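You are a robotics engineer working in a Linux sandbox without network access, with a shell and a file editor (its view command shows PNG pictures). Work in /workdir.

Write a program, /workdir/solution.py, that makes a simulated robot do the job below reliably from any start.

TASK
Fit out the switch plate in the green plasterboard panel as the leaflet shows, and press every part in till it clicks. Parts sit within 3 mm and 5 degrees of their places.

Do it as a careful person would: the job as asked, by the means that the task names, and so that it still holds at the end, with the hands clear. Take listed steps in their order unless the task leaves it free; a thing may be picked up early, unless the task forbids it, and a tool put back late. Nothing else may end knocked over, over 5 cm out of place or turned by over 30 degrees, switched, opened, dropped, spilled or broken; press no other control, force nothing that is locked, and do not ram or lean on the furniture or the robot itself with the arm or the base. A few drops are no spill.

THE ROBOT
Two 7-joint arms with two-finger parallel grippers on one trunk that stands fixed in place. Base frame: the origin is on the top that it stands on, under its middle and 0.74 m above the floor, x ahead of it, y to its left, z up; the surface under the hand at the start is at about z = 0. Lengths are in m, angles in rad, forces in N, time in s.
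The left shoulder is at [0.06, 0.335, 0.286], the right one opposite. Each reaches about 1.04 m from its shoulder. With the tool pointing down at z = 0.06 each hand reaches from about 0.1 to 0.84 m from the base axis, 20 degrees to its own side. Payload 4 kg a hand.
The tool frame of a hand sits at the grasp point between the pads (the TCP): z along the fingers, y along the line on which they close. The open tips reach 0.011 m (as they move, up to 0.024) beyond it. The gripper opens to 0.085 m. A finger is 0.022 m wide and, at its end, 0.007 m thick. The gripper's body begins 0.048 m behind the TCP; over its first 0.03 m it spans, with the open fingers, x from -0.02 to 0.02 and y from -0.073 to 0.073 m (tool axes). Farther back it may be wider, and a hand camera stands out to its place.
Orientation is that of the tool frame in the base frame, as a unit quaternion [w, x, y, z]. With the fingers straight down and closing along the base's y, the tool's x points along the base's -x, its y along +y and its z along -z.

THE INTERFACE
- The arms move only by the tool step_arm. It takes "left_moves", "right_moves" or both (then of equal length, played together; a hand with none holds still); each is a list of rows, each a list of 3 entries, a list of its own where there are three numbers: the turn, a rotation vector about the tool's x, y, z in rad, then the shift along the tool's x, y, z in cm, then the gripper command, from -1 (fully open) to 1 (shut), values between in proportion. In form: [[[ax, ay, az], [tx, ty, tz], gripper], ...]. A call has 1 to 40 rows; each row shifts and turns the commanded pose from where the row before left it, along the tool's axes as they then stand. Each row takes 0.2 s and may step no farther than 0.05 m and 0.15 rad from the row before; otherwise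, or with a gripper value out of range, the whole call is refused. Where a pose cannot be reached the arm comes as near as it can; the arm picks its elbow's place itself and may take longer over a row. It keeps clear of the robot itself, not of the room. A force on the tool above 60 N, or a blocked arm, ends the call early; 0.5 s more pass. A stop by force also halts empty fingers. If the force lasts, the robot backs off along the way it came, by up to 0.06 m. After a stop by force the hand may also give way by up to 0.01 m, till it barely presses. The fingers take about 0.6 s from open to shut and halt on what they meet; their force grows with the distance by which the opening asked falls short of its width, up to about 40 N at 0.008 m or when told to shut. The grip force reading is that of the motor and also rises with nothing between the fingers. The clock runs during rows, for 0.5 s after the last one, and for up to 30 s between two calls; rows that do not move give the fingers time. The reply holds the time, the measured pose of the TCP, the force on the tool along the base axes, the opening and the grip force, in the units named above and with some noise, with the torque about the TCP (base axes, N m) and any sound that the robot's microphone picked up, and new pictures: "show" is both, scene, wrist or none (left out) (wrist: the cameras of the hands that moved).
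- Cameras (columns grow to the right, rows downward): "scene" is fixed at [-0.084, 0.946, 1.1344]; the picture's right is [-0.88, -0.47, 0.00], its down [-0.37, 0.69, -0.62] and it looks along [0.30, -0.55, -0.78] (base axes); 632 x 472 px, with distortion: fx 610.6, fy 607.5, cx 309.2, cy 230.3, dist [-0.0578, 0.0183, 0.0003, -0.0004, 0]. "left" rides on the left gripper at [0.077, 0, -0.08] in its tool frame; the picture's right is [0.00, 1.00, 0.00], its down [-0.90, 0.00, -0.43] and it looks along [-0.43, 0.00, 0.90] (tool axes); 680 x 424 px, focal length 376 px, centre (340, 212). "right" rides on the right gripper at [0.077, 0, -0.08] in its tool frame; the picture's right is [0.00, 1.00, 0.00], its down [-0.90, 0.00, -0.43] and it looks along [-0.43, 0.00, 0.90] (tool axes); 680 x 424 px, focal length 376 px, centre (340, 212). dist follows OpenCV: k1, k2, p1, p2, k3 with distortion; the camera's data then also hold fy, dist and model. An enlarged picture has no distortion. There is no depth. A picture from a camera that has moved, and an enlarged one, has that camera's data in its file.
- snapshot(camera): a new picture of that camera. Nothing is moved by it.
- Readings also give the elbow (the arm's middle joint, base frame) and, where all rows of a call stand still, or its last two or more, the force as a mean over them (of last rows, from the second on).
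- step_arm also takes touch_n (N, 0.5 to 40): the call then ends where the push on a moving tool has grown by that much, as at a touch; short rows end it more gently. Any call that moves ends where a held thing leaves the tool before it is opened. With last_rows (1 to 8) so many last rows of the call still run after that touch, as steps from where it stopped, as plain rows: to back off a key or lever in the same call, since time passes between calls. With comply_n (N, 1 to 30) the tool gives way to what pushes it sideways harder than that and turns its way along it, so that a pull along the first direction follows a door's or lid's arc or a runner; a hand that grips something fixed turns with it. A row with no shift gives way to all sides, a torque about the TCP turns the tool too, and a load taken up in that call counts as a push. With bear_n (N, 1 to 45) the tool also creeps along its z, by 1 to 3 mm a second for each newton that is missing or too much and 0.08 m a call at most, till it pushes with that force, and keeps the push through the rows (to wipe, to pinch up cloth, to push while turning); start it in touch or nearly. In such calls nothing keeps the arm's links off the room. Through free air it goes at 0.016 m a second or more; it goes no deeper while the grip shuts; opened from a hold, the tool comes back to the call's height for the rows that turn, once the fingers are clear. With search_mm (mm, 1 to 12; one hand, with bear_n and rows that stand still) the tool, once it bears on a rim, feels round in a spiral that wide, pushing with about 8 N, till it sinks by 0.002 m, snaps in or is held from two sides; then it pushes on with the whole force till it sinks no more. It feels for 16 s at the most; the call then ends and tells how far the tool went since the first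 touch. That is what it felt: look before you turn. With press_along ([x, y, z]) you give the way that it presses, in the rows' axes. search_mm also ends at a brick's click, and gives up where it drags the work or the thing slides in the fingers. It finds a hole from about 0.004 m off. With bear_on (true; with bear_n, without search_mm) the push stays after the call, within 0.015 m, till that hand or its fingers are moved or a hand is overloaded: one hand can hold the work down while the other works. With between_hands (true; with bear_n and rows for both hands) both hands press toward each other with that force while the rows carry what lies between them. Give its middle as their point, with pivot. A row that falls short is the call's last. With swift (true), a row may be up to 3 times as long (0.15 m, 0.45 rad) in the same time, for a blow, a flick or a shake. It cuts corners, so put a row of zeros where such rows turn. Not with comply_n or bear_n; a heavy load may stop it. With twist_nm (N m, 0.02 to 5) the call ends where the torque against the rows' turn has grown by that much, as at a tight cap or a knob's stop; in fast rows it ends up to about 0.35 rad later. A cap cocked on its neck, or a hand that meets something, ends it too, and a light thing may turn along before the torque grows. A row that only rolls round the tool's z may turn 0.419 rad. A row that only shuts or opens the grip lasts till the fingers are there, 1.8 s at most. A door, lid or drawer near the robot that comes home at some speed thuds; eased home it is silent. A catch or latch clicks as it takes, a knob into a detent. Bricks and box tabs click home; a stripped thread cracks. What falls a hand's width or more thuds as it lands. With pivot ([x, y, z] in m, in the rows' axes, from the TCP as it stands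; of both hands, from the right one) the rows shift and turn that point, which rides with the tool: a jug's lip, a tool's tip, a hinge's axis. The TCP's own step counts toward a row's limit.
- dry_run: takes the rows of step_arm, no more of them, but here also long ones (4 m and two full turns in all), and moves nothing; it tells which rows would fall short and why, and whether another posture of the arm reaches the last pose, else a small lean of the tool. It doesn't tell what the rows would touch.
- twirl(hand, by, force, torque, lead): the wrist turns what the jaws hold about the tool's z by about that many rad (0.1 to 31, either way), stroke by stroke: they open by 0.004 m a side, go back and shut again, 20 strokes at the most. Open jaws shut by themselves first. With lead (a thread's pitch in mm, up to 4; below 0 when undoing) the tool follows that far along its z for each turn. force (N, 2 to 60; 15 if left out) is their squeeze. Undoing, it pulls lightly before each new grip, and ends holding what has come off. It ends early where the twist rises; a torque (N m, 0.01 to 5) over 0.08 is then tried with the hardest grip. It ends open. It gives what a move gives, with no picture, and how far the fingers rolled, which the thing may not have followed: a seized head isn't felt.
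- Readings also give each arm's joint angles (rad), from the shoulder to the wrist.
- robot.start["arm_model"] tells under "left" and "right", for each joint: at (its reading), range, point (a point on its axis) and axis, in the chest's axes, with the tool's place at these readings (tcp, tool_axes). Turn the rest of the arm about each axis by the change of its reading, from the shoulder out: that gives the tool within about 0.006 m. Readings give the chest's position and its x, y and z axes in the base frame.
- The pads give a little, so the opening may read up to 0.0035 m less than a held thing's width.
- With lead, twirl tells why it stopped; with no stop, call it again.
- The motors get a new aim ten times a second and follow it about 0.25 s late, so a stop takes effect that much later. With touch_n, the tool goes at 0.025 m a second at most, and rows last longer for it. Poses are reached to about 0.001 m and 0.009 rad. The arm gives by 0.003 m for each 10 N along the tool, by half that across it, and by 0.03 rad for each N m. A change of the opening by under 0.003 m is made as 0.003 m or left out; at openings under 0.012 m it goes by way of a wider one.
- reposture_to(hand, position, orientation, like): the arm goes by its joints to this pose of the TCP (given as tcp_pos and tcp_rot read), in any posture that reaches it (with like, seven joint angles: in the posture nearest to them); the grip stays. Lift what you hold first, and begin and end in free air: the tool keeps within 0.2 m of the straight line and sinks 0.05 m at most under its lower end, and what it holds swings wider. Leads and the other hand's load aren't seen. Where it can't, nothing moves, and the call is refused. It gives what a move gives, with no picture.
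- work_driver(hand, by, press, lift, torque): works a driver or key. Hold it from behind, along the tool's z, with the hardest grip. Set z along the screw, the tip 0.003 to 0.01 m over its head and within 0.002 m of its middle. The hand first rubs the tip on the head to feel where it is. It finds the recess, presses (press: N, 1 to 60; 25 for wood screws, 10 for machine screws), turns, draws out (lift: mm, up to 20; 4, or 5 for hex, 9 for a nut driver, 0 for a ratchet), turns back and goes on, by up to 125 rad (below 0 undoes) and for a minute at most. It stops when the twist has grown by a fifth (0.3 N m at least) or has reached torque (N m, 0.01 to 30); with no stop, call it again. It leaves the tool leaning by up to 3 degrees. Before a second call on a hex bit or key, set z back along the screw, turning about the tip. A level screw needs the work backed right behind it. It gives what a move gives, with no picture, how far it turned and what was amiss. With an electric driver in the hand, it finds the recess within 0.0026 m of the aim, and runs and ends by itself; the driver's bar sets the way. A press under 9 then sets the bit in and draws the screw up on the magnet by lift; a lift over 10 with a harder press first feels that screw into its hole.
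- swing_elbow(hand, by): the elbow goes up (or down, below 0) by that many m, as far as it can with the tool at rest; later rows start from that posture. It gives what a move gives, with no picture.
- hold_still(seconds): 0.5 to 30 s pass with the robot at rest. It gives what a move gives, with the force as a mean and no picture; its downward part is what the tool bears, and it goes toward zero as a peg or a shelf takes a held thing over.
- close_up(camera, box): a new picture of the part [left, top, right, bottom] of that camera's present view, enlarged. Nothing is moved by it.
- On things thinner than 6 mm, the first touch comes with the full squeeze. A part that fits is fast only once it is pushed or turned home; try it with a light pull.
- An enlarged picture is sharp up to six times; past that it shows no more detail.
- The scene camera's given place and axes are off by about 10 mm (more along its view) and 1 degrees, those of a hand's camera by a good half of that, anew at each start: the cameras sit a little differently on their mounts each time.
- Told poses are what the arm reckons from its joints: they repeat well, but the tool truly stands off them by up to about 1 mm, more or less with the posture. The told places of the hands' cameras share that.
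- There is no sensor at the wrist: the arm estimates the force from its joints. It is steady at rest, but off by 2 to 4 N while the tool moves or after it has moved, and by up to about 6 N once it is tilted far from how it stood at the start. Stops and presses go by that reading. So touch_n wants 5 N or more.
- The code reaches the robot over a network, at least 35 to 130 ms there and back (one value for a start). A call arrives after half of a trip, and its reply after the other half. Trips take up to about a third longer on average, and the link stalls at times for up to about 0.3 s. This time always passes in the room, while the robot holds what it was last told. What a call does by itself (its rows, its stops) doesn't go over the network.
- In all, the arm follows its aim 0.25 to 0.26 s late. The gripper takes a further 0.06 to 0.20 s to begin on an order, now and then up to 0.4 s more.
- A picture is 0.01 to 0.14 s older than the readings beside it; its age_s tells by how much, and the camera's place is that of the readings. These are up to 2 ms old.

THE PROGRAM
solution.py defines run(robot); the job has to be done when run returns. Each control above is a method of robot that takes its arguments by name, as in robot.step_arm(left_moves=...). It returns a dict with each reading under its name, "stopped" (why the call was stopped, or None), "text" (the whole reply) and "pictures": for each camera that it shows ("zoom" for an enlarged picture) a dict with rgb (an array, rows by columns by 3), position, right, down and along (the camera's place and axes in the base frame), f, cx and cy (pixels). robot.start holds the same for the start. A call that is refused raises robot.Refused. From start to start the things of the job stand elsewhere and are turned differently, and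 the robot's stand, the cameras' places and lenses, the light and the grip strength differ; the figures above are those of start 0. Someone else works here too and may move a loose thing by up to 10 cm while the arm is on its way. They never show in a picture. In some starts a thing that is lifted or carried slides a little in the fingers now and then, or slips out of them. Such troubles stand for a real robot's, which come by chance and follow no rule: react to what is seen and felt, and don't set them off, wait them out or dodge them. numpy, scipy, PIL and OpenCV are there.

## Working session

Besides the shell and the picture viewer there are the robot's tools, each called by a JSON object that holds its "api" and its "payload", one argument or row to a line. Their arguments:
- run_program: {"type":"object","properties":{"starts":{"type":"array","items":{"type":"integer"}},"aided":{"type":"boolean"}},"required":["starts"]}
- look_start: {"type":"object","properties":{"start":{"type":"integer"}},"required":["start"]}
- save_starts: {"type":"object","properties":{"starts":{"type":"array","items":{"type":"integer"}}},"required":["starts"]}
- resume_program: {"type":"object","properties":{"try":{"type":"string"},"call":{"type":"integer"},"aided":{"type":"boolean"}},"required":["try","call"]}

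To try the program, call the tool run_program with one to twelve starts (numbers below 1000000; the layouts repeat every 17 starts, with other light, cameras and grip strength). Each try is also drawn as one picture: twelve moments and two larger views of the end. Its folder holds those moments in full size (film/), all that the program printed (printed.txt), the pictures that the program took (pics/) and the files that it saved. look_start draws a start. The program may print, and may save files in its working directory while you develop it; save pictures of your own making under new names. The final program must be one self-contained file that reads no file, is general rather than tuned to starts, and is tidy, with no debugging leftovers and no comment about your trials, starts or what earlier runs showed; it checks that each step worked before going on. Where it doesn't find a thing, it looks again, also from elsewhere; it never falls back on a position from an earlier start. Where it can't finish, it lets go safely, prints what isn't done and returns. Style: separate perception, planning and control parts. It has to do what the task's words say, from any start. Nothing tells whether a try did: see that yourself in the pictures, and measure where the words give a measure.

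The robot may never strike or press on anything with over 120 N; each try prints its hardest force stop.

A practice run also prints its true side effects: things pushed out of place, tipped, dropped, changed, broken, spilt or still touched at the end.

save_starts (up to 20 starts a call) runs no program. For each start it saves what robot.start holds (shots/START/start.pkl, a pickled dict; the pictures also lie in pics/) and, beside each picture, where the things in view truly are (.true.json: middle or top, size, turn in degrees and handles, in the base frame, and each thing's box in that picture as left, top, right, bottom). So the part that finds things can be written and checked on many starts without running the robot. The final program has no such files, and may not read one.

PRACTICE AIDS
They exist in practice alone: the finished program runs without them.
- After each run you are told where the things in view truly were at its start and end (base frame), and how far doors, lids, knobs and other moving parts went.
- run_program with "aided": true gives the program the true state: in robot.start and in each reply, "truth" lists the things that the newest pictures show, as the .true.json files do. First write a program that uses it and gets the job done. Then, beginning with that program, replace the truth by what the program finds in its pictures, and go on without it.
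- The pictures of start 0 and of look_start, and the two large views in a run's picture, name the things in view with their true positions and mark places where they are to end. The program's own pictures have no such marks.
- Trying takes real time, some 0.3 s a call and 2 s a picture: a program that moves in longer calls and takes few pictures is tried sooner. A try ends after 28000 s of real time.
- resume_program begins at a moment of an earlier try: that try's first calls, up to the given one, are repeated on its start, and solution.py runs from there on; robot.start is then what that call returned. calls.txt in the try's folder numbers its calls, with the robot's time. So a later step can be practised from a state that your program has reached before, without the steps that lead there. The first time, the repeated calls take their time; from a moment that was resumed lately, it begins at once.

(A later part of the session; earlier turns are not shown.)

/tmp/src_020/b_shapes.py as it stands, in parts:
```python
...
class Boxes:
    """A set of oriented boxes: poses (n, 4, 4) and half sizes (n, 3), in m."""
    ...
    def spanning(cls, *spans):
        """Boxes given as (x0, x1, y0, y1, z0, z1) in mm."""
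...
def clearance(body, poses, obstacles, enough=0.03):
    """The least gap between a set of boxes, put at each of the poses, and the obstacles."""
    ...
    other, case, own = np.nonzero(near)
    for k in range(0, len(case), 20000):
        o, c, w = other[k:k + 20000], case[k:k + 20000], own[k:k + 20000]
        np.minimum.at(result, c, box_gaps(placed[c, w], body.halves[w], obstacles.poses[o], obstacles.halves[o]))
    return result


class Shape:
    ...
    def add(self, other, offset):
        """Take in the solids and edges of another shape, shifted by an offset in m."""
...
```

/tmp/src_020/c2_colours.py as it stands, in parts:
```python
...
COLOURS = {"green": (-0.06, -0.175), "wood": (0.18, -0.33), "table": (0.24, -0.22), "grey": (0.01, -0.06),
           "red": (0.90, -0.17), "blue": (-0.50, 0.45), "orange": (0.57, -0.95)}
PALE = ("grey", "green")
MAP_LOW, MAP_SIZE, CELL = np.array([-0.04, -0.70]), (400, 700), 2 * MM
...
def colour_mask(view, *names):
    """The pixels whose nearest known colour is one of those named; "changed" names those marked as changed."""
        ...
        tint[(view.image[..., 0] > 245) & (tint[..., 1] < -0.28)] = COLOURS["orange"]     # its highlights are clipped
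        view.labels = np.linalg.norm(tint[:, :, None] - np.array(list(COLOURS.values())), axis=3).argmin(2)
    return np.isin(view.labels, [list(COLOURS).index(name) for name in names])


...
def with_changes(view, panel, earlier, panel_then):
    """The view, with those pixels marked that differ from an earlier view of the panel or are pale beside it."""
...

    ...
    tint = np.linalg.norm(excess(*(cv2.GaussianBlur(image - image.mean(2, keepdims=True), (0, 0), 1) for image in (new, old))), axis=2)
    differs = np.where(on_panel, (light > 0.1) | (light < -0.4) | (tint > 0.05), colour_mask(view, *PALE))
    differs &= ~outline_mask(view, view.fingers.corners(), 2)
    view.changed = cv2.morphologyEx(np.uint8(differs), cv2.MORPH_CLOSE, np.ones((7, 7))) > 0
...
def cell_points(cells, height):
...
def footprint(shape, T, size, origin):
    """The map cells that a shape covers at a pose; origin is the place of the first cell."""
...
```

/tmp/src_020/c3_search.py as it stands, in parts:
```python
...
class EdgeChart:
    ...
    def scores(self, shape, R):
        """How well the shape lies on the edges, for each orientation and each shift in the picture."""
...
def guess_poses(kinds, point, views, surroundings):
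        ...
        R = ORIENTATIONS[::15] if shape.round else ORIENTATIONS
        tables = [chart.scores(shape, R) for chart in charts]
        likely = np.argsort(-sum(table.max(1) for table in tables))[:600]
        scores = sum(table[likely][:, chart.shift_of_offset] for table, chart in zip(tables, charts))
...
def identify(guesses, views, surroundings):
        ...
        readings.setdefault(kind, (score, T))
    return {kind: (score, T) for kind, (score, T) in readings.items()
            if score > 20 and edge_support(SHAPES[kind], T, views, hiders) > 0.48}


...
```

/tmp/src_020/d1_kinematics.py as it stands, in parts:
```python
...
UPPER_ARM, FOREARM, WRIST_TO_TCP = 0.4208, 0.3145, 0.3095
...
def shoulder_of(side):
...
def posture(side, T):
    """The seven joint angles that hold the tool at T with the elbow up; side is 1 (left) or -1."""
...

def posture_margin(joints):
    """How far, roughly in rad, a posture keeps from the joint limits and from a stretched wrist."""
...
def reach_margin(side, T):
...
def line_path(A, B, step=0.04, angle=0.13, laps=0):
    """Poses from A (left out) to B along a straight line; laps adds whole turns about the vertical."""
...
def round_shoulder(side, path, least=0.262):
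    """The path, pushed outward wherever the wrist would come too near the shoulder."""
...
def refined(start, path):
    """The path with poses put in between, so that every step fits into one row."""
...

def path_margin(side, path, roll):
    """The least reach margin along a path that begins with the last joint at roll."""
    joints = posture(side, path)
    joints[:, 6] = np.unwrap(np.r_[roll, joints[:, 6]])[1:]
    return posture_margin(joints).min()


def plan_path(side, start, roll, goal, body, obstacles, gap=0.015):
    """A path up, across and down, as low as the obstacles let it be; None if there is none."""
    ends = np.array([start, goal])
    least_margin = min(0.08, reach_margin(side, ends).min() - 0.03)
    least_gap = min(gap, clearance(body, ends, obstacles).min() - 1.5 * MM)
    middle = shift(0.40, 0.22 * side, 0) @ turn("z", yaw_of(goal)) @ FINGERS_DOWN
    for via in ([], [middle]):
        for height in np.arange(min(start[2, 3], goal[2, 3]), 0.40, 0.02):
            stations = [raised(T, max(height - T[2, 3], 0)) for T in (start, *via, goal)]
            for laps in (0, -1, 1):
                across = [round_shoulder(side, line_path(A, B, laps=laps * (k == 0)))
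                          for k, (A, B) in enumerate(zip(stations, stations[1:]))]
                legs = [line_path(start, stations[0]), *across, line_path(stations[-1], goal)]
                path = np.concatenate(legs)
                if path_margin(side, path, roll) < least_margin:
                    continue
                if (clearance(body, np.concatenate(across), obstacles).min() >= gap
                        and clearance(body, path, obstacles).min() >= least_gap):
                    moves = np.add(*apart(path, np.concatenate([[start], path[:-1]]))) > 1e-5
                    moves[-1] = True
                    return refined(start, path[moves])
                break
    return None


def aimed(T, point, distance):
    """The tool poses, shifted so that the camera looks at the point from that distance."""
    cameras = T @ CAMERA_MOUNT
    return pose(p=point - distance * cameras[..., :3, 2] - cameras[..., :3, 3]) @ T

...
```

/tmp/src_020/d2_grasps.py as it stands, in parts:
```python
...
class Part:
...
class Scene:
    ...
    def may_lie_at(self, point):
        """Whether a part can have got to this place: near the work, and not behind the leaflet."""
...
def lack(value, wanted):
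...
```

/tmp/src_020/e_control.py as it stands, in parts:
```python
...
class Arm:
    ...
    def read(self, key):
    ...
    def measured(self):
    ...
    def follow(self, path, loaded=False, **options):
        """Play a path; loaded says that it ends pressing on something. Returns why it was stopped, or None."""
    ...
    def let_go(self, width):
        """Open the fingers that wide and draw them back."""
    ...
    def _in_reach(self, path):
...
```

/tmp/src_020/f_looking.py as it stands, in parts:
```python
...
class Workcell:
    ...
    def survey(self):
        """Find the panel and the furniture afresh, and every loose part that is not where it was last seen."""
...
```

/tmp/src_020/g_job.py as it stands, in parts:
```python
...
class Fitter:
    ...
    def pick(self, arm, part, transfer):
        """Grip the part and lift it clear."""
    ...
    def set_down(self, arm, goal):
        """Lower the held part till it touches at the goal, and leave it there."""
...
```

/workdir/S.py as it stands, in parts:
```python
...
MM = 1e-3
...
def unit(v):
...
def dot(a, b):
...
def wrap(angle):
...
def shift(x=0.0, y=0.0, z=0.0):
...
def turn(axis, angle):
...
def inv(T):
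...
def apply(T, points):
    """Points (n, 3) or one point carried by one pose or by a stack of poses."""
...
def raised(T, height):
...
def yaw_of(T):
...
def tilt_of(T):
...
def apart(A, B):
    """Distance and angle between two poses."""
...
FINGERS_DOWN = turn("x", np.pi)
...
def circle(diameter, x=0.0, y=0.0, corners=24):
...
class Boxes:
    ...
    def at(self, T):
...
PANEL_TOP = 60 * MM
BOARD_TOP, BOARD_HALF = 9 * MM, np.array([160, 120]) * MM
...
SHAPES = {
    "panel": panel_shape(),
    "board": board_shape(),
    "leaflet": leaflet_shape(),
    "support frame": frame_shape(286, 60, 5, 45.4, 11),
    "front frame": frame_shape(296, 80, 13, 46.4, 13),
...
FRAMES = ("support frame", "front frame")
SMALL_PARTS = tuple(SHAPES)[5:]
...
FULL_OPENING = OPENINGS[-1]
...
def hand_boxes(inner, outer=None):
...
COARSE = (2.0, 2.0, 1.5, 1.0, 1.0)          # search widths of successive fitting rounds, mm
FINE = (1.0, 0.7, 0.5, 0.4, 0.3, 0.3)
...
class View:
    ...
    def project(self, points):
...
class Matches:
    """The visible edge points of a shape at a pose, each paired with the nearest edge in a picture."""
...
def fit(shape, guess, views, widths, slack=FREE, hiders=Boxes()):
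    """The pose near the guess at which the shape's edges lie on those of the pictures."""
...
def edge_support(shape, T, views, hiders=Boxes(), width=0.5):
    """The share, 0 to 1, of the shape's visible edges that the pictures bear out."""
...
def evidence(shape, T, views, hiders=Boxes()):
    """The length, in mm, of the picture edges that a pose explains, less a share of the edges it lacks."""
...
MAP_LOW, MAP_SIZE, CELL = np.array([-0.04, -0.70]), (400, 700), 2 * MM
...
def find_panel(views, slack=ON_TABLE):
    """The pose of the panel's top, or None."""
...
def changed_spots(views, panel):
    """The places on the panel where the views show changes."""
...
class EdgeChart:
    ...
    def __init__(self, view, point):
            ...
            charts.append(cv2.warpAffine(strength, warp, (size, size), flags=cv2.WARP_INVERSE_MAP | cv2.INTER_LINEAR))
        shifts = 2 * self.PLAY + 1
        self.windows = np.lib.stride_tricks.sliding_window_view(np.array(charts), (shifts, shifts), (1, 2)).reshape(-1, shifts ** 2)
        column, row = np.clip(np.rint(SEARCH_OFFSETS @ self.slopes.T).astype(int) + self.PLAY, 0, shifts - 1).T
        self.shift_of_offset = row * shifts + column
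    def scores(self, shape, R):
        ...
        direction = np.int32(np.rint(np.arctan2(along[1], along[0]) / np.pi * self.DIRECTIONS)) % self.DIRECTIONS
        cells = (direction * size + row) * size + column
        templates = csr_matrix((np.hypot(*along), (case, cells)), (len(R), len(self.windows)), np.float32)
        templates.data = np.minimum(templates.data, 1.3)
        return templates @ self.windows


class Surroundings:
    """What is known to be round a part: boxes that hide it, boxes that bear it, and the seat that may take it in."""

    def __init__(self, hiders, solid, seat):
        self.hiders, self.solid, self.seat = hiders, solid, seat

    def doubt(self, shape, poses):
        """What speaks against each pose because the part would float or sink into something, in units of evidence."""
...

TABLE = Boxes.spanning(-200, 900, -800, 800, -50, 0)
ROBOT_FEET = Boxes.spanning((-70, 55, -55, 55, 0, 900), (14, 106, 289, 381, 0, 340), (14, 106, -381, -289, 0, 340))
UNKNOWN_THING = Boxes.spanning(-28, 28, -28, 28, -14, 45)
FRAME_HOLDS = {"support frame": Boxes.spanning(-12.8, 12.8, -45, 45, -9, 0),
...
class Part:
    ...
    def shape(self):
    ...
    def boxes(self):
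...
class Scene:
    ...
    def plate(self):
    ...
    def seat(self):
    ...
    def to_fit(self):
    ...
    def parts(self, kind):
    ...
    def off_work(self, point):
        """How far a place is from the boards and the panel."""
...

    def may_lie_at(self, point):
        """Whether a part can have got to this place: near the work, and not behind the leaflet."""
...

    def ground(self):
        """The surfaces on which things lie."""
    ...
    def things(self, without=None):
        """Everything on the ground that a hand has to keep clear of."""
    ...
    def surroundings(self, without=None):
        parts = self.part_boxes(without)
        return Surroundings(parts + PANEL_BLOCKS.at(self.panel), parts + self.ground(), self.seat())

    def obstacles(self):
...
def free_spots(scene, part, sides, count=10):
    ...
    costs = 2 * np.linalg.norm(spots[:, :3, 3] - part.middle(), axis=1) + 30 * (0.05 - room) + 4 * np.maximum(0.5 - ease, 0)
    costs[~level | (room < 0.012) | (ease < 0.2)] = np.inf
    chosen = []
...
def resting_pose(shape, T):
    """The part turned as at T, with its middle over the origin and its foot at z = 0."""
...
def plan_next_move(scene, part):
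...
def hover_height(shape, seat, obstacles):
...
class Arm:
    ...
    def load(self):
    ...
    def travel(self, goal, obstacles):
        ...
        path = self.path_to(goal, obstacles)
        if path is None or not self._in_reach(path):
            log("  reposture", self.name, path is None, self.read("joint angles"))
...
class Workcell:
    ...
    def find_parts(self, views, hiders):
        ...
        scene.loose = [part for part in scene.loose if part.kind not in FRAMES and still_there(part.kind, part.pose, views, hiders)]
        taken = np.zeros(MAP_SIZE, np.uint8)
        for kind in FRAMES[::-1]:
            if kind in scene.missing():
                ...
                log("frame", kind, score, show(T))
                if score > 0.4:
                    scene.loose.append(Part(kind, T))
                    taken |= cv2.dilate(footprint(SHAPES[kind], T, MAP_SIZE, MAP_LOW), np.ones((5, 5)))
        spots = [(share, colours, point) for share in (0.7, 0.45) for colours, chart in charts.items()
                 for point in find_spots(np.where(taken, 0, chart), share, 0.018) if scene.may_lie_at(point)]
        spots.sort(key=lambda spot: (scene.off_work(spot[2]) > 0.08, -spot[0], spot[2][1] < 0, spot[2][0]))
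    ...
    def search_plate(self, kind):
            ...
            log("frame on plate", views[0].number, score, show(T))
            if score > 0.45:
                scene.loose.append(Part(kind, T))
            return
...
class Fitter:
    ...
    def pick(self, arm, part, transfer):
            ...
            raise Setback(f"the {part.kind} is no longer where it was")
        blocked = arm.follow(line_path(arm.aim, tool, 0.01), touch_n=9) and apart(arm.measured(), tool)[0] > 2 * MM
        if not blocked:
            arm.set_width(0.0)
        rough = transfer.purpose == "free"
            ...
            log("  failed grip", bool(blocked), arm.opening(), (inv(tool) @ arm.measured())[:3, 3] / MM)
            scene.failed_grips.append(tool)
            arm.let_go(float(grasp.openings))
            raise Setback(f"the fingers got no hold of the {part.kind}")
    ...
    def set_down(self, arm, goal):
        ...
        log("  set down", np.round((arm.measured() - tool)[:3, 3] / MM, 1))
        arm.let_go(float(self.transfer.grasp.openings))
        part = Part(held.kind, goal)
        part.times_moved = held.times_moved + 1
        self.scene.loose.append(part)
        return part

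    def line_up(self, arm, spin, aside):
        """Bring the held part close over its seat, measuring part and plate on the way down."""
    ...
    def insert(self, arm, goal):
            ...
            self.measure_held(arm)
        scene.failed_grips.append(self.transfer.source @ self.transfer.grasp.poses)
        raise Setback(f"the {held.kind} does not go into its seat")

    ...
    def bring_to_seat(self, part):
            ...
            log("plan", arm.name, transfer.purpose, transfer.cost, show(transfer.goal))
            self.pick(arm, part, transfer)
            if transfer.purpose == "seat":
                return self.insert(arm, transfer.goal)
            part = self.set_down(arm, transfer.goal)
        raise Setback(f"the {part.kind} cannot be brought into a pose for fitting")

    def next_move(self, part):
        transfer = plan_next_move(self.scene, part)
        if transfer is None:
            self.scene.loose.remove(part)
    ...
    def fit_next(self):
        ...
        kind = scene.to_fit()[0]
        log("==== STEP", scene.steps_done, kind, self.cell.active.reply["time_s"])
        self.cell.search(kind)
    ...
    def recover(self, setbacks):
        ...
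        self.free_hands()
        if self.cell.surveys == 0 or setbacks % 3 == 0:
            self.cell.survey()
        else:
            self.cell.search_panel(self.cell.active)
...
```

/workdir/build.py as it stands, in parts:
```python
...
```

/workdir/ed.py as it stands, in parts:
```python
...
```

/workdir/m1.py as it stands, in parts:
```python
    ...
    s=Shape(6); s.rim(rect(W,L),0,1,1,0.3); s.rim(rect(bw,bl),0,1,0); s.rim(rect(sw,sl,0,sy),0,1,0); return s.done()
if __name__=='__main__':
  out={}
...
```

View /workdir/v/a.jpg

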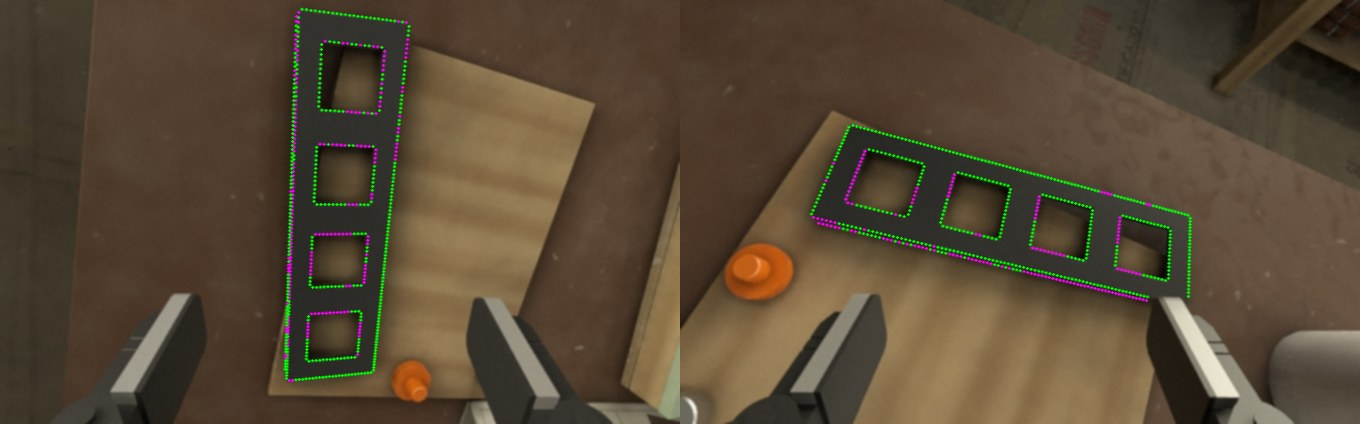

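```bash
cd /workdir && export OMP_NUM_THREADS=1 OPENBLAS_NUM_THREADS=1; python3 - <<'E'
from ed import *
# memory
edit('c3_search',
("""        shifts = 2 * self.PLAY + 1
        self.windows = np.lib.stride_tricks.sliding_window_view(np.array(charts), (shifts, shifts), (1, 2)).reshape(-1, shifts ** 2)
""","""        shifts = 2 * self.PLAY + 1
        self.windows = np.lib.stride_tricks.sliding_window_view(np.array(charts), (shifts, shifts), (1, 2))
"""),
("""        cells = (direction * size + row) * size + column
        templates = csr_matrix((np.hypot(*along), (case, cells)), (len(R), len(self.windows)), np.float32)
        templates.data = np.minimum(templates.data, 1.3)
        return templates @ self.windows
""","""        lengths, cells, total = np.hypot(*along), row * size + column, 0
        for k, windows in enumerate(self.windows):
            own = direction == k
            templates = csr_matrix((lengths[own], (case[own], cells[own])), (len(R), size ** 2), np.float32)
            total += templates.minimum(1.3) @ windows.reshape(size ** 2, -1)
        return total
"""),
('''    """What is known to be round a part: boxes that hide it, boxes that bear it, and the seat that may take it in."""

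    def __init__(self, hiders, solid, seat):
        self.hiders, self.solid, self.seat = hiders, solid, seat
''','''    """What is known to be round a part: boxes that hide it, boxes that bear it, and the plate with its next seat."""

    def __init__(self, hiders, solid, plate, panel, seat):
        self.hiders, self.solid = hiders, solid
        self.plate, self.panel, self.seat = plate, panel, seat

    def own_support(self, shape, T, views):
        """The edge support of a part, without those edges that the plate would show there anyway."""
        weights = []
        for view in views:
            own, old = Matches(shape, T, view, 0.5, self.hiders), Matches(self.plate, self.panel, view, 0.5)
            shared = np.zeros(own.count, bool)
            if own.count and old.count:
                between = (own.pixels[:, None] - old.pixels) * own.scale[:, None, None] / MM
                in_line = (np.abs(own.normals @ old.normals.T) > 0.95) & (np.abs(dot(between, old.normals)) < 0.8)
                shared = (in_line & (dot(between, between) < 2.5 ** 2)).any(1)
            weights += list(own.weight[~shared])
        return np.sum(weights) / (len(weights) + 3)
'''))
edit('d2_grasps',("parts + self.ground(), self.seat())","parts + self.ground(), self.plate(), self.panel, self.seat())"))
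E
python3 build.py S.py dev; python3 /tmp/m1.py 2>&1 | head -n 3
cat > /tmp/m7.py <<'E'
import sys; sys.path.insert(0,'/workdir')
import S; from S import *; from dv import *
from multiprocessing import Pool
def one(run):
    out=[]; step=None
    for l in open(f'/workdir/runs/{run}/log.txt'):
        if l.startswith('==== STEP'): step=int(l.split()[2])
        if l.startswith('CHECK') and step not in (0,12):
            n=int(re.search(r' (\d+) [\d.]+ p',l)[1]); vs=V(S,run,n,n+1)
            try: sc=scene_of(S,run,step+1)
            except IndexError: continue
            sc.loose=[]
            for true,k in ((1,step),(0,step+1)):
                sc.steps_done=k; kind=sc.to_fit()[0]
                if kind in FRAMES: continue
                su=sc.surroundings(); sh=SHAPES[kind]; res=[]
                for dz in ((0,) if true else (0,-2,-5,-7)):
                    T=fit(sh,raised(sc.seat(),dz*MM),vs,COARSE[1:]+FINE[1:],hiders=su.hiders)
                    res.append((evidence(sh,T,vs,su.hiders)-su.doubt(sh,T[None])[0],edge_support(sh,T,vs,su.hiders),su.own_support(sh,T,vs)))
                out.append((true,kind,*max(res)))
    return out
if __name__=='__main__':
    R=sum(Pool(2).map(one,[f'020_start{s}' for s in (100,102,104,106,107,108,109)]),[])
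    for kind in SMALL_PARTS:
        for true in (1,0):
            a=np.array([r[2:] for r in R if r[1]==kind and r[0]==true])
            if len(a): print(f'{kind:18}',true,len(a),'score',np.round([a[:,0].min(),a[:,0].max()]),'sup',np.round([a[:,1].min(),a[:,1].max()],2),'own',np.round([a[:,2].min(),a[:,2].max()],2))
E
python3 /tmp/m7.py
```

```text
start 95.25390625
guess 356 MB 2.5 s rss 464
identify 9 MB 6.3 s rss 464Traceback (most recent call last):
  File "<stdin>", line 3, in <module>
  File "/workdir/ed.py", line 2, in edit
    f='/workdir/src/'+f; s=open(f).read()
                           ~~~~^^^
FileNotFoundError: [Errno 2] No such file or directory: '/workdir/src/c3_search'
multiprocessing.pool.RemoteTraceback: 
"""
Traceback (most recent call last):
  File "/tmp/m7.py", line 19, in one
    res.append((evidence(sh,T,vs,su.hiders)-su.doubt(sh,T[None])[0],edge_support(sh,T,vs,su.hiders),su.own_support(sh,T,vs)))
                                                                                                    ^^^^^^^^^^^^^^
AttributeError: 'Surroundings' object has no attribute 'own_support'
"""

The above exception was the direct cause of the following exception:

Traceback (most recent call last):
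  File "/tmp/m7.py", line 23, in <module>
    R=sum(Pool(2).map(one,[f'020_start{s}' for s in (100,102,104,106,107,108,109)]),[])
          ~~~~~~~~~~~^^^^^^^^^^^^^^^^^^^^^^^^^^^^^^^^^^^^^^^^^^^^^^^^^^^^^^^^^^^^^^
AttributeError: 'Surroundings' object has no attribute 'own_support'
```

```bash
cd /workdir && export OMP_NUM_THREADS=1 OPENBLAS_NUM_THREADS=1; cat ed.py; python3 - <<'E'
from ed import *
edit('c3_search.py',
("""        self.windows = np.lib.stride_tricks.sliding_window_view(np.array(charts), (shifts, shifts), (1, 2)).reshape(-1, shifts ** 2)
""","""        self.windows = np.lib.stride_tricks.sliding_window_view(np.array(charts), (shifts, shifts), (1, 2))
"""),
("""        cells = (direction * size + row) * size + column
        templates = csr_matrix((np.hypot(*along), (case, cells)), (len(R), len(self.windows)), np.float32)
        templates.data = np.minimum(templates.data, 1.3)
        return templates @ self.windows
""","""        lengths, cells, total = np.hypot(*along), row * size + column, 0
        for k, windows in enumerate(self.windows):
            own = direction == k
            templates = csr_matrix((lengths[own], (case[own], cells[own])), (len(R), size ** 2), np.float32)
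            total += templates.minimum(1.3) @ windows.reshape(size ** 2, -1)
        return total
"""),
('''    """What is known to be round a part: boxes that hide it, boxes that bear it, and the seat that may take it in."""

    def __init__(self, hiders, solid, seat):
        self.hiders, self.solid, self.seat = hiders, solid, seat
''','''    """What is known to be round a part: boxes that hide it, boxes that bear it, and the plate with its next seat."""

    def __init__(self, hiders, solid, plate, panel, seat):
        self.hiders, self.solid = hiders, solid
        self.plate, self.panel, self.seat = plate, panel, seat

    def own_support(self, shape, T, views):
        """The edge support of a part, without those edges that the plate would show there anyway."""
        weights = []
        for view in views:
            own, old = Matches(shape, T, view, 0.5, self.hiders), Matches(self.plate, self.panel, view, 0.5)
            shared = np.zeros(own.count, bool)
            if own.count and old.count:
                between = (own.pixels[:, None] - old.pixels) * own.scale[:, None, None] / MM
                in_line = (np.abs(own.normals @ old.normals.T) > 0.95) & (np.abs(dot(between, old.normals)) < 0.8)
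                shared = (in_line & (dot(between, between) < 2.5 ** 2)).any(1)
            weights += list(own.weight[~shared])
        return np.sum(weights) / (len(weights) + 3)
'''))
edit('d2_grasps.py',("parts + self.ground(), self.seat())","parts + self.ground(), self.plate(), self.panel, self.seat())"))
E
python3 build.py S.py dev; python3 /tmp/m1.py 2>&1 | head -n 4; python3 /tmp/m7.py
```

```text
def edit(f,*pairs):
    f='/workdir/src/'+f; s=open(f).read()
    for a,b in pairs:
        assert s.count(a)==1,(f,a[:60],s.count(a)); s=s.replace(a,b)
    open(f,'w').write(s)
def cut(f,start,end,new=''):
    f='/workdir/src/'+f; s=open(f).read(); i=s.index(start); j=s.index(end,i) if end else len(s); old=s[i:j]; open(f,'w').write(s[:i]+new+s[j:]); return old
start 95.36328125
guess 164 MB 1.8 s rss 288
identify 10 MB 6.8 s rss 288
plan 75 MB 2.1 s rss 288
socket             1 7 score [130. 231.] sup [0.71 0.91] own [0.65 0.9 ]
switch             1 14 score [ 92. 147.] sup [0.57 0.73] own [0.53 0.71]
switch             0 14 score [ 1. 65.] sup [0.26 0.53] own [0.1  0.37]
aerial module      1 7 score [ 65. 123.] sup [0.48 0.67] own [0.48 0.66]
aerial module      0 7 score [ 4. 24.] sup [0.26 0.38] own [0.07 0.22]
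data module        1 7 score [ 52. 103.] sup [0.48 0.63] own [0.43 0.63]
data module        0 7 score [41. 61.] sup [0.42 0.54] own [0.12 0.32]
dimmer             1 7 score [110. 168.] sup [0.64 0.77] own [0.54 0.71]
dimmer             0 7 score [ 57. 108.] sup [0.49 0.58] own [0.2  0.46]
rocker             1 14 score [53. 99.] sup [0.59 0.75] own [0.6 0.8]
rocker             0 14 score [32. 66.] sup [0.53 0.76] own [0.04 0.4 ]
round-hole cover   1 7 score [ 89. 110.] sup [0.7 0.8] own [0.77 0.9 ]
round-hole cover   0 7 score [36. 67.] sup [0.53 0.67] own [0.   0.55]
square-hole cover  1 7 score [139. 165.] sup [0.75 0.86] own [0.74 0.85]
square-hole cover  0 7 score [30. 92.] sup [0.52 0.64] own [0.   0.42]
dimmer cover       1 7 score [104. 138.] sup [0.74 0.86] own [0.79 0.92]
dimmer cover       0 7 score [52. 68.] sup [0.47 0.93] own [0.   0.28]
knob               0 7 score [-13.  -3.] sup [0.12 0.24] own [0.05 0.11]
dust stopper       1 7 score [20. 24.] sup [0.58 0.73] own [0.58 0.73]
```

```bash
cd /workdir && export OMP_NUM_THREADS=1 OPENBLAS_NUM_THREADS=1; python3 - <<'E'
from ed import *
edit('b_shapes.py',("""    for k in range(0, len(case), 20000):
        o, c, w = other[k:k + 20000], case[k:k + 20000], own[k:k + 20000]
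""","""    for k in range(0, len(case), 4000):
        o, c, w = other[k:k + 4000], case[k:k + 4000], own[k:k + 4000]
"""))
edit('c2_colours.py',
("""        view.labels = np.linalg.norm(tint[:, :, None] - np.array(list(COLOURS.values())), axis=3).argmin(2)
""","""        view.labels = np.uint8(np.argmin([np.float32(np.square(tint - colour).sum(2)) for colour in COLOURS.values()], axis=0))
"""),
("""    differs = np.where(on_panel, (light > 0.1) | (light < -0.4) | (tint > 0.05), colour_mask(view, *PALE))
""","""    grain = 6 * np.exp(-new.min(2))
    differs = np.where(on_panel, (light > 0.06 + grain) | (light < -0.4) | (tint > 0.02 + grain), colour_mask(view, *PALE))
"""))
edit('c3_search.py',
("""        tables = [chart.scores(shape, R) for chart in charts]
""","""        tables = [np.concatenate([chart.scores(shape, some) for some in np.array_split(R, 3)]) for chart in charts]
"""),
("""    return {kind: (score, T) for kind, (score, T) in readings.items()
            if score > 20 and edge_support(SHAPES[kind], T, views, hiders) > 0.48}
""","""    return {kind: (score, T) for kind, (score, T) in readings.items()
            if score > 15 and surroundings.own_support(SHAPES[kind], T, views) > 0.49 - score / 2000}
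"""))
# joint-space fallback
cut('d1_kinematics.py','def path_margin','def aimed','''def path_margin(side, path, roll):
    """The least reach margin along a path that begins with the last joint at roll."""
    joints = posture(side, path)
    joints[:, 6] = np.unwrap(np.r_[roll, joints[:, 6]])[1:]
    return posture_margin(joints).min()


def ways_across(side, A, B, roll):
    """Paths from A to B: the straight ones, with each way for the wrist to turn, and then one by the joints."""
    for laps in (0, -1, 1):
        yield round_shoulder(side, line_path(A, B, laps=laps))
    first, last = posture(side, np.array([A, B]))
    first[6] = roll + wrap(first[6] - roll)
    yield tool_at(side, np.linspace(first, last, 2 + int(np.abs(last - first).sum() / 0.15))[1:])


def plan_path(side, start, roll, goal, body, obstacles, gap=0.015):
    """A path up, across and down, as low as the obstacles let it be; None if there is none."""
    ends = np.array([start, goal])
    least_margin = min(0.08, reach_margin(side, ends).min() - 0.03)
    least_gap = min(gap, clearance(body, ends, obstacles).min() - 1.5 * MM)
    for height in np.arange(min(start[2, 3], goal[2, 3]), 0.40, 0.02):
        A, B = (raised(T, max(height - T[2, 3], 0)) for T in ends)
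        for across in ways_across(side, A, B, roll):
            path = np.concatenate([line_path(start, A), across, line_path(B, goal)])
            if path_margin(side, path, roll) < least_margin:
                continue
            if clearance(body, across, obstacles).min() >= gap and clearance(body, path, obstacles).min() >= least_gap:
                moves = np.add(*apart(path, np.concatenate([[start], path[:-1]]))) > 1e-5
                moves[-1] = True
                return refined(start, path[moves])
            break
    return None


''')
edit('d1_kinematics.py',('''def posture_margin(joints):''','''def tool_at(side, joints):
    """The tool poses for postures with the elbow up."""
    swing, pitch, _, elbow, twist, bend, roll = joints.T
    T = shift(*shoulder_of(side)) @ turn("z", -side * swing) @ turn("y", pitch) @ shift(z=UPPER_ARM)
    T = T @ turn("y", elbow) @ shift(z=FOREARM) @ turn("z", side * twist) @ turn("y", bend)
    return T @ shift(z=WRIST_TO_TCP) @ turn("z", side * roll + np.pi)


def posture_margin(joints):'''))
cut('d2_grasps.py','    def may_lie_at','    def ground','''    def table_margin(self, points):
        """How far places lie inside the table's front and side edges."""
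        x, y, _ = np.moveaxis(apply(inv(self.leaflet), points), -1, 0)
        return np.minimum(TABLE_BEYOND_LEAFLET - x, TABLE_HALF_WIDTH - np.abs(y))

    def open_table(self):
        """The map cells at which a part can be looked for: those on the table and not behind the leaflet."""
        points = cell_points(np.argwhere(np.ones(MAP_SIZE)), 0.0)
        x, y, _ = apply(inv(self.leaflet), points).T
        return ((self.table_margin(points) > 0.015) & ((x < 0.01) | (np.abs(y) > 0.215))).reshape(MAP_SIZE)

''')
edit('d2_grasps.py',
("TABLE = Boxes.spanning(-200, 900, -800, 800, -50, 0)\n","TABLE = Boxes.spanning(-200, 900, -800, 800, -50, 0)\nTABLE_BEYOND_LEAFLET, TABLE_HALF_WIDTH = 0.205, 0.60\n"),
("""    costs[~level | (room < 0.012)""","""    costs += 3 * lack(scene.table_margin(spots[:, :3, 3]), 0.26)
    costs[~level | (room < 0.012)"""))
edit('e_control.py',
("""        if path is None or not self._in_reach(path):""","""        wound_up = abs(self.read("joint angles")[0]) > 2.1
        if path is None or wound_up or not self._in_reach(path):"""))
edit('f_looking.py',
("""        taken = np.zeros(MAP_SIZE, np.uint8)
""","""        taken = ~scene.open_table()
"""),
("if score > 0.4:\n                    scene.loose.append(Part(kind, T))\n                    taken |= cv2.dilate(footprint(SHAPES[kind], T, MAP_SIZE, MAP_LOW), np.ones((5, 5)))",
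 "if score > 0.33:\n                    scene.loose.append(Part(kind, T))\n                    taken |= cv2.dilate(footprint(SHAPES[kind], T, MAP_SIZE, MAP_LOW), np.ones((5, 5))) > 0"),
(", share, 0.018) if scene.may_lie_at(point)]",", share, 0.018)]"),
("            if score > 0.45:\n","            if score > 0.38:\n"))
edit('g_job.py',
("""        blocked = arm.follow(line_path(arm.aim, tool, 0.01), touch_n=9) and apart(arm.measured(), tool)[0] > 2 * MM
        if not blocked:
""","""        touched = arm.follow(line_path(arm.aim, tool, 0.01), touch_n=9)
        if touched or apart(arm.measured(), tool)[0] > MM: log("  approach", touched, (inv(tool) @ arm.measured())[:3, 3] / MM)
        if not touched and apart(arm.measured(), tool)[0] > MM:
            arm.follow(line_path(arm.aim, tool, MM), touch_n=9)
        blocked = apart(arm.measured(), tool)[0] > 2 * MM
        if not blocked:
"""),
("""            scene.failed_grips.append(tool)
""",""),
("""        scene.failed_grips.append(self.transfer.source @ self.transfer.grasp.poses)
""",""),
("""            self.pick(arm, part, transfer)
            if transfer.purpose == "seat":
                return self.insert(arm, transfer.goal)
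            part = self.set_down(arm, transfer.goal)
""","""            try:
                self.pick(arm, part, transfer)
                if transfer.purpose == "seat":
                    return self.insert(arm, transfer.goal)
                part = self.set_down(arm, transfer.goal)
            except Setback:
                scene.failed_grips.append(transfer.source @ transfer.grasp.poses)
                raise
"""),
("""        arm.let_go(float(self.transfer.grasp.openings))
        part = Part(held.kind, goal)
        part.times_moved = held.times_moved + 1
        self.scene.loose.append(part)
        return part
""","""        part = Part(held.kind, goal)
        part.times_moved = held.times_moved + 1
        arm.let_go(float(self.transfer.grasp.openings))
        self.scene.loose.append(part)
        return part
"""),
("""        if self.cell.surveys == 0 or setbacks % 3 == 0:
            self.cell.survey()
""","""        if self.cell.surveys == 0 or setbacks % 4 == 0:
            self.scene.loose = [part for part in self.scene.loose if part.kind != self.scene.to_fit()[0]]
            self.cell.survey()
"""))
E
python3 build.py S.py dev; python3 /tmp/m1.py 2>&1 | head -n 5; python3 /tmp/m3.py | grep -v "^0\.\|^ends"; python3 - <<'E'
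import sys; sys.path.insert(0,'/workdir')
from S import *
rng=np.random.default_rng(0)
for side in (1,-1):
    q=rng.uniform([-1,.1,0,.5,-1.5,.3,-3],[1,1,0,1.8,1.5,1.9,3],(50,7)); print(np.abs(posture(side,tool_at(side,q))-q).max())
E
```

```text
start 95.265625
guess 117 MB 1.8 s rss 250
identify 10 MB 5.9 s rss 250
plan 63 MB 2.0 s rss 250
overhead 57 MB 0.2 s rss 250
turn 4.559825004383312 p[197.1 306.3  32.2] yaw -126.9 z[ -3.3 -47.7]-0.55 [-1.03  0.93  0.    2.31 -0.5   0.9  -2.74] 0.3095163848623157
True
turn 2.3449997525860984 p[265.7 370.8  36. ] yaw -35.7 z[-18.7  13.6]-0.92 [ 0.15  0.53 -0.    2.25  0.28  0.75  0.24] 0.6036398232440273
False
2.1094237467877974e-15
2.3869795029440866e-15
```

```bash
cd /workdir && export OMP_NUM_THREADS=1 OPENBLAS_NUM_THREADS=1; python3 - <<'E'
from ed import *
cut('d1_kinematics.py','def ways_across','def aimed','''def straight_ways(side, A, B, roll):
    """The straight paths from A to B, one for each way that the wrist can turn."""
    return (round_shoulder(side, line_path(A, B, laps=laps)) for laps in (0, -1, 1))


def curved_ways(side, A, B, roll):
    """Paths from A to B by the joints: directly, and by way of places farther from the shoulder."""
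    for outward in (0.0, 0.08, 0.16):
        far_a, far_b = (shift(*outward * unit(T[:2, 3] - shoulder_of(side)[:2])) @ T for T in (A, B))
        first, last = posture(side, np.array([far_a, far_b]))
        first[6] = roll + wrap(first[6] - roll)
        joints = np.linspace(first, last, 2 + int(np.abs(last - first).sum() / 0.15))
        yield np.concatenate([line_path(A, far_a), tool_at(side, joints[1:]), line_path(far_b, B)])


def plan_path(side, start, roll, goal, body, obstacles, gap=0.015):
    """A path up, across and down, as low as the obstacles let it be; None if there is none."""
    ends = np.array([start, goal])
    least_margin = min(0.08, reach_margin(side, ends).min() - 0.03)
    least_gap = min(gap, clearance(body, ends, obstacles).min() - 1.5 * MM)
    for ways, height in itertools.product((straight_ways, curved_ways), np.arange(ends[:, 2, 3].min(), 0.40, 0.02)):
        A, B = (raised(T, max(height - T[2, 3], 0)) for T in ends)
        wanted_gap = min(gap, max(clearance(body, np.array([A, B]), obstacles).min() - 1.5 * MM, gap / 2))
        for across in ways(side, A, B, roll):
            path = np.concatenate([line_path(start, A), across, line_path(B, goal)])
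            if (path_margin(side, path, roll) >= least_margin
                    and clearance(body, across, obstacles).min() >= (gap if ways is straight_ways else wanted_gap)
                    and clearance(body, path, obstacles).min() >= least_gap):
                moves = np.add(*apart(path, np.concatenate([[start], path[:-1]]))) > 1e-5
                moves[-1] = True
                return refined(start, path[moves])
    return None


''')
edit('d1_kinematics.py',("""        wanted_gap = min(gap, max(clearance(body, np.array([A, B]), obstacles).min() - 1.5 * MM, gap / 2))
""",""),("(gap if ways is straight_ways else wanted_gap)","(gap if ways is straight_ways else max(least_gap, gap / 2))"))
E
python3 build.py S.py dev; python3 /tmp/m3.py | grep -v "^0\.\|^ends"
cat > /tmp/m8.py <<'E'
import sys; sys.path.insert(0,'/workdir')
import S; from S import *; from dv import *
from multiprocessing import Pool
# random part poses anywhere on the open table: plan a chain and check paths for each leg
def one(seed):
    rng=np.random.default_rng(seed); run=f'020_start{rng.choice([100,102,104,106,107,108,109])}'; step=int(rng.choice([1,2,3,4,5,6,7,9,11,13,14]))
    sc=scene_of(S,run,step); kind=sc.to_fit()[0]; p=sc.parts(kind)[0]; op=sc.open_table()
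    for _ in range(500):
        x,y=rng.uniform([.1,-.6],[.76,.6]); cell=tuple(np.int32((np.array([x,y])-MAP_LOW)/CELL))
        R=turn('z',rng.uniform(0,7))@[np.eye(4),turn('y',np.pi/2),turn('x',np.pi/2),turn('x',np.pi)][rng.integers(4) if 'cover' not in kind and kind!='rocker' else rng.choice([0,3])]
        T=shift(x,y,0)@resting_pose(p.shape,R)
        if clearance(p.shape.boxes,raised(T,.001)[None],sc.ground())[0]<0: T=raised(T,BOARD_TOP)
        if op[cell] and sc.off_work(np.array([x,y,0]))<0.15 and clearance(p.shape.boxes,raised(T,.001)[None],sc.ground()+sc.things(p))[0]>0.0005: break
    p.pose=T; txt=f'{seed} {kind} ({x:.2f},{y:.2f}) tilt {np.degrees(tilt_of(T)):.0f}'; bad=False
    for it in range(6):
        t=plan_next_move(sc,p)
        if t is None: return txt+' NONE'
        tool=t.source@t.grasp.poses; start=shift(0.4,0.25*t.side,0.28)@FINGERS_DOWN
        a=plan_path(t.side,start,posture(t.side,start)[6],tool@shift(z=-.04),hand_boxes(float(t.grasp.openings),FULL_OPENING),sc.obstacles())
        sc.loose.remove(p); body=hand_boxes(float(t.grasp.widths))+p.shape.boxes.at(inv(t.grasp.poses)); up=raised(tool,.02)
        goal=raised(t.goal,.02 if t.purpose!='seat' else hover_height(p.shape,t.goal,sc.obstacles())+.02)@t.grasp.poses
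        b=plan_path(t.side,up,posture(t.side,up)[6],goal,body,sc.obstacles()); sc.loose.append(p)
        txt+=f' {t.purpose}'+('!A' if a is None else '')+('!B' if b is None else f'({b[:,2,3].max():.2f})'); bad|=a is None or b is None or b[:,2,3].max()>.2
        if t.purpose=='seat': return txt if bad else None
        p.pose=t.goal; p.times_moved+=1
    return txt+' LONG'
if __name__=='__main__':
    for o in Pool(2).imap(one,range(int(sys.argv[1]),int(sys.argv[2]))):
        if o: print(o)
E
time python3 /tmp/m8.py 0 160
```

```text
turn 4.559825004383312 p[197.1 306.3  32.2] yaw -126.9 z[ -3.3 -47.7]-0.55 [-1.03  0.93  0.    2.31 -0.5   0.9  -2.74] 0.3095163848623157
False
turn 2.3449997525860984 p[265.7 370.8  36. ] yaw -35.7 z[-18.7  13.6]-0.92 [ 0.15  0.53 -0.    2.25  0.28  0.75  0.24] 0.6036398232440273
False
5 dimmer cover (0.14,0.07) tilt 180 turn(0.21) turn(0.13) seat(0.14)
12 switch (0.72,-0.37) tilt 90 free!B turn(0.26) seat(0.14)
13 dust stopper (0.66,0.37) tilt 0 seat(0.24)
28 dust stopper (0.68,0.32) tilt 0 seat(0.22)
29 socket (0.11,-0.13) tilt 0 seat!B
31 dust stopper (0.14,0.21) tilt 90 turn(0.21) seat(0.14)
44 switch (0.27,-0.11) tilt 90 free(0.07) turn(0.25) seat(0.14)
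58 aerial module (0.68,-0.31) tilt 90 free(0.23) turn(0.08) seat(0.14)
80 dimmer cover (0.59,-0.41) tilt 180 turn(0.10) turn(0.26) seat(0.14)
84 dimmer cover (0.69,0.30) tilt 0 seat(0.22)
85 socket (0.62,-0.32) tilt 180 turn(0.26) turn(0.07) seat(0.14)
87 rocker (0.62,-0.39) tilt 0 seat(0.20)
102 switch (0.41,0.47) tilt 90 turn(0.23) seat(0.15)
109 dimmer (0.23,-0.42) tilt 90 turn(0.32) seat(0.14)
112 switch (0.66,0.36) tilt 90 turn(0.23) turn(0.07) seat(0.15)
146 dimmer cover (0.16,-0.51) tilt 180 turn(0.08) turn(0.26) seat(0.14)
154 rocker (0.69,-0.34) tilt 0 seat(0.22)
156 switch (0.10,-0.48) tilt 90 free(0.39) turn(0.09) seat(0.14)
157 switch (0.70,-0.57) tilt 90 turn!B turn(0.07) seat(0.14)
real	6m7.364s
user	10m55.938s
sys	1m3.284s
```

```bash
cd /workdir && export OMP_NUM_THREADS=1 OPENBLAS_NUM_THREADS=1; python3 - <<'E'
from ed import *
edit('d1_kinematics.py',("""    for ways, height in itertools.product((straight_ways, curved_ways), np.arange(ends[:, 2, 3].min(), 0.40, 0.02)):
""","""    options = itertools.product((straight_ways, curved_ways), np.arange(ends[:, 2, 3].min(), 0.40, 0.02))
    for ways, height in sorted(options, key=lambda option: option[1] + 0.05 * (option[0] is curved_ways)):
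"""))
edit('c2_colours.py',("""    grain = 6 * np.exp(-new.min(2))
    differs = np.where(on_panel, (light > 0.06 + grain) | (light < -0.4) | (tint > 0.02 + grain), colour_mask(view, *PALE))
""","""    grain = 4 * np.exp(-new.min(2))
    darker = (light < -0.4) & (old.mean(2) > np.median(old[on_panel]) - 1.0)
    differs = np.where(on_panel, (light > 0.08 + grain) | darker | (tint > 0.025 + grain), colour_mask(view, *PALE))
"""))
E
python3 build.py S.py dev; cat > /tmp/m9.py <<'E'
import sys; sys.path.insert(0,'/workdir')
import S; from S import *; from dv import *
ims=[]
for run in sys.argv[1:]:
    tags={}
    for f in sorted(glob.glob(f'/workdir/runs/{run}/p*.pkl')): tags[int(f[-7:-4])]=pickle.load(open(f,'rb'))['tag']
    done=set()
    for n in tags:
        if tags[n]=='changes' and tags.get(n+1)=='changes' and tags.get(n+2)!='changes':
            c=[m for m in tags if m<n and tags[m]=='check' and tags.get(m+1)!='check']
            L=open(f'/workdir/runs/{run}/log.txt').read(); c=[int(x) for x in re.findall(r'CHECK \D+ (\d+) ',L) if int(x)<n]
            if not c or c[-1] in done: continue
            done.add(c[-1]); step=len(c); sc=scene_of(S,run,step); old=V(S,run,c[-1],c[-1]+1); new=V(S,run,n,n+1)
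            panel=find_panel(V(S,run,n-1)); panel=shift(*panel[:2,3],PANEL_TOP)@turn('z',yaw_of(panel))
            vs=[with_changes(v,panel,o,sc.panel) for v,o in zip(new,old)]
            sp=changed_spots(vs,panel); print(run,n,sc.to_fit()[0],np.round(sp,3)[:,:2].tolist() if sp else [])
            im=np.clip(vs[0].image[:,:,::-1],0,255).astype(np.uint8).copy(); cs,_=cv2.findContours(np.uint8(vs[0].changed),cv2.RETR_LIST,1); cv2.drawContours(im,cs,-1,(255,0,255),1)
            for p in sp: cv2.circle(im,tuple(int(x) for x in vs[0].project(p)),5,(0,255,255),-1)
            cv2.putText(im,f'{run[-3:]}:{n}',(5,22),0,.8,(0,255,255),2); ims.append(im)
mont(ims,'/workdir/v/a.jpg',4,0.6)
E
python3 /tmp/m9.py 020_start109 020_start111 020_start108 019_start54 019_start57 019_start35
```

```text
020_start109 95 switch [[0.085, 0.051], [0.089, 0.064]]
020_start109 194 dimmer [[0.368, 0.026], [0.088, 0.061], [0.367, 0.027], [0.088, 0.061]]
020_start109 274 dust stopper [[0.228, 0.079], [0.09, 0.065]]
020_start111 81 switch [[0.548, 0.169], [0.558, 0.098]]
020_start111 151 switch [[0.548, 0.168], [0.558, 0.098], [0.563, 0.059], [0.558, 0.096], [0.56, 0.077]]
020_start108 66 socket []
020_start108 239 front frame [[0.501, 0.082]]
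019_start54 128 aerial module []
019_start57 101 switch [[0.48, 0.173], [0.488, 0.135], [0.48, 0.172], [0.484, 0.153]]
019_start57 219 square-hole cover [[0.415, 0.075], [0.503, 0.064], [0.496, 0.104], [0.416, 0.076], [0.497, 0.055], [0.497, 0.1]]
019_start35 101 switch []
019_start35 169 data module []
019_start35 210 dimmer []
019_start35 256 rocker []
019_start35 331 dust stopper []
```

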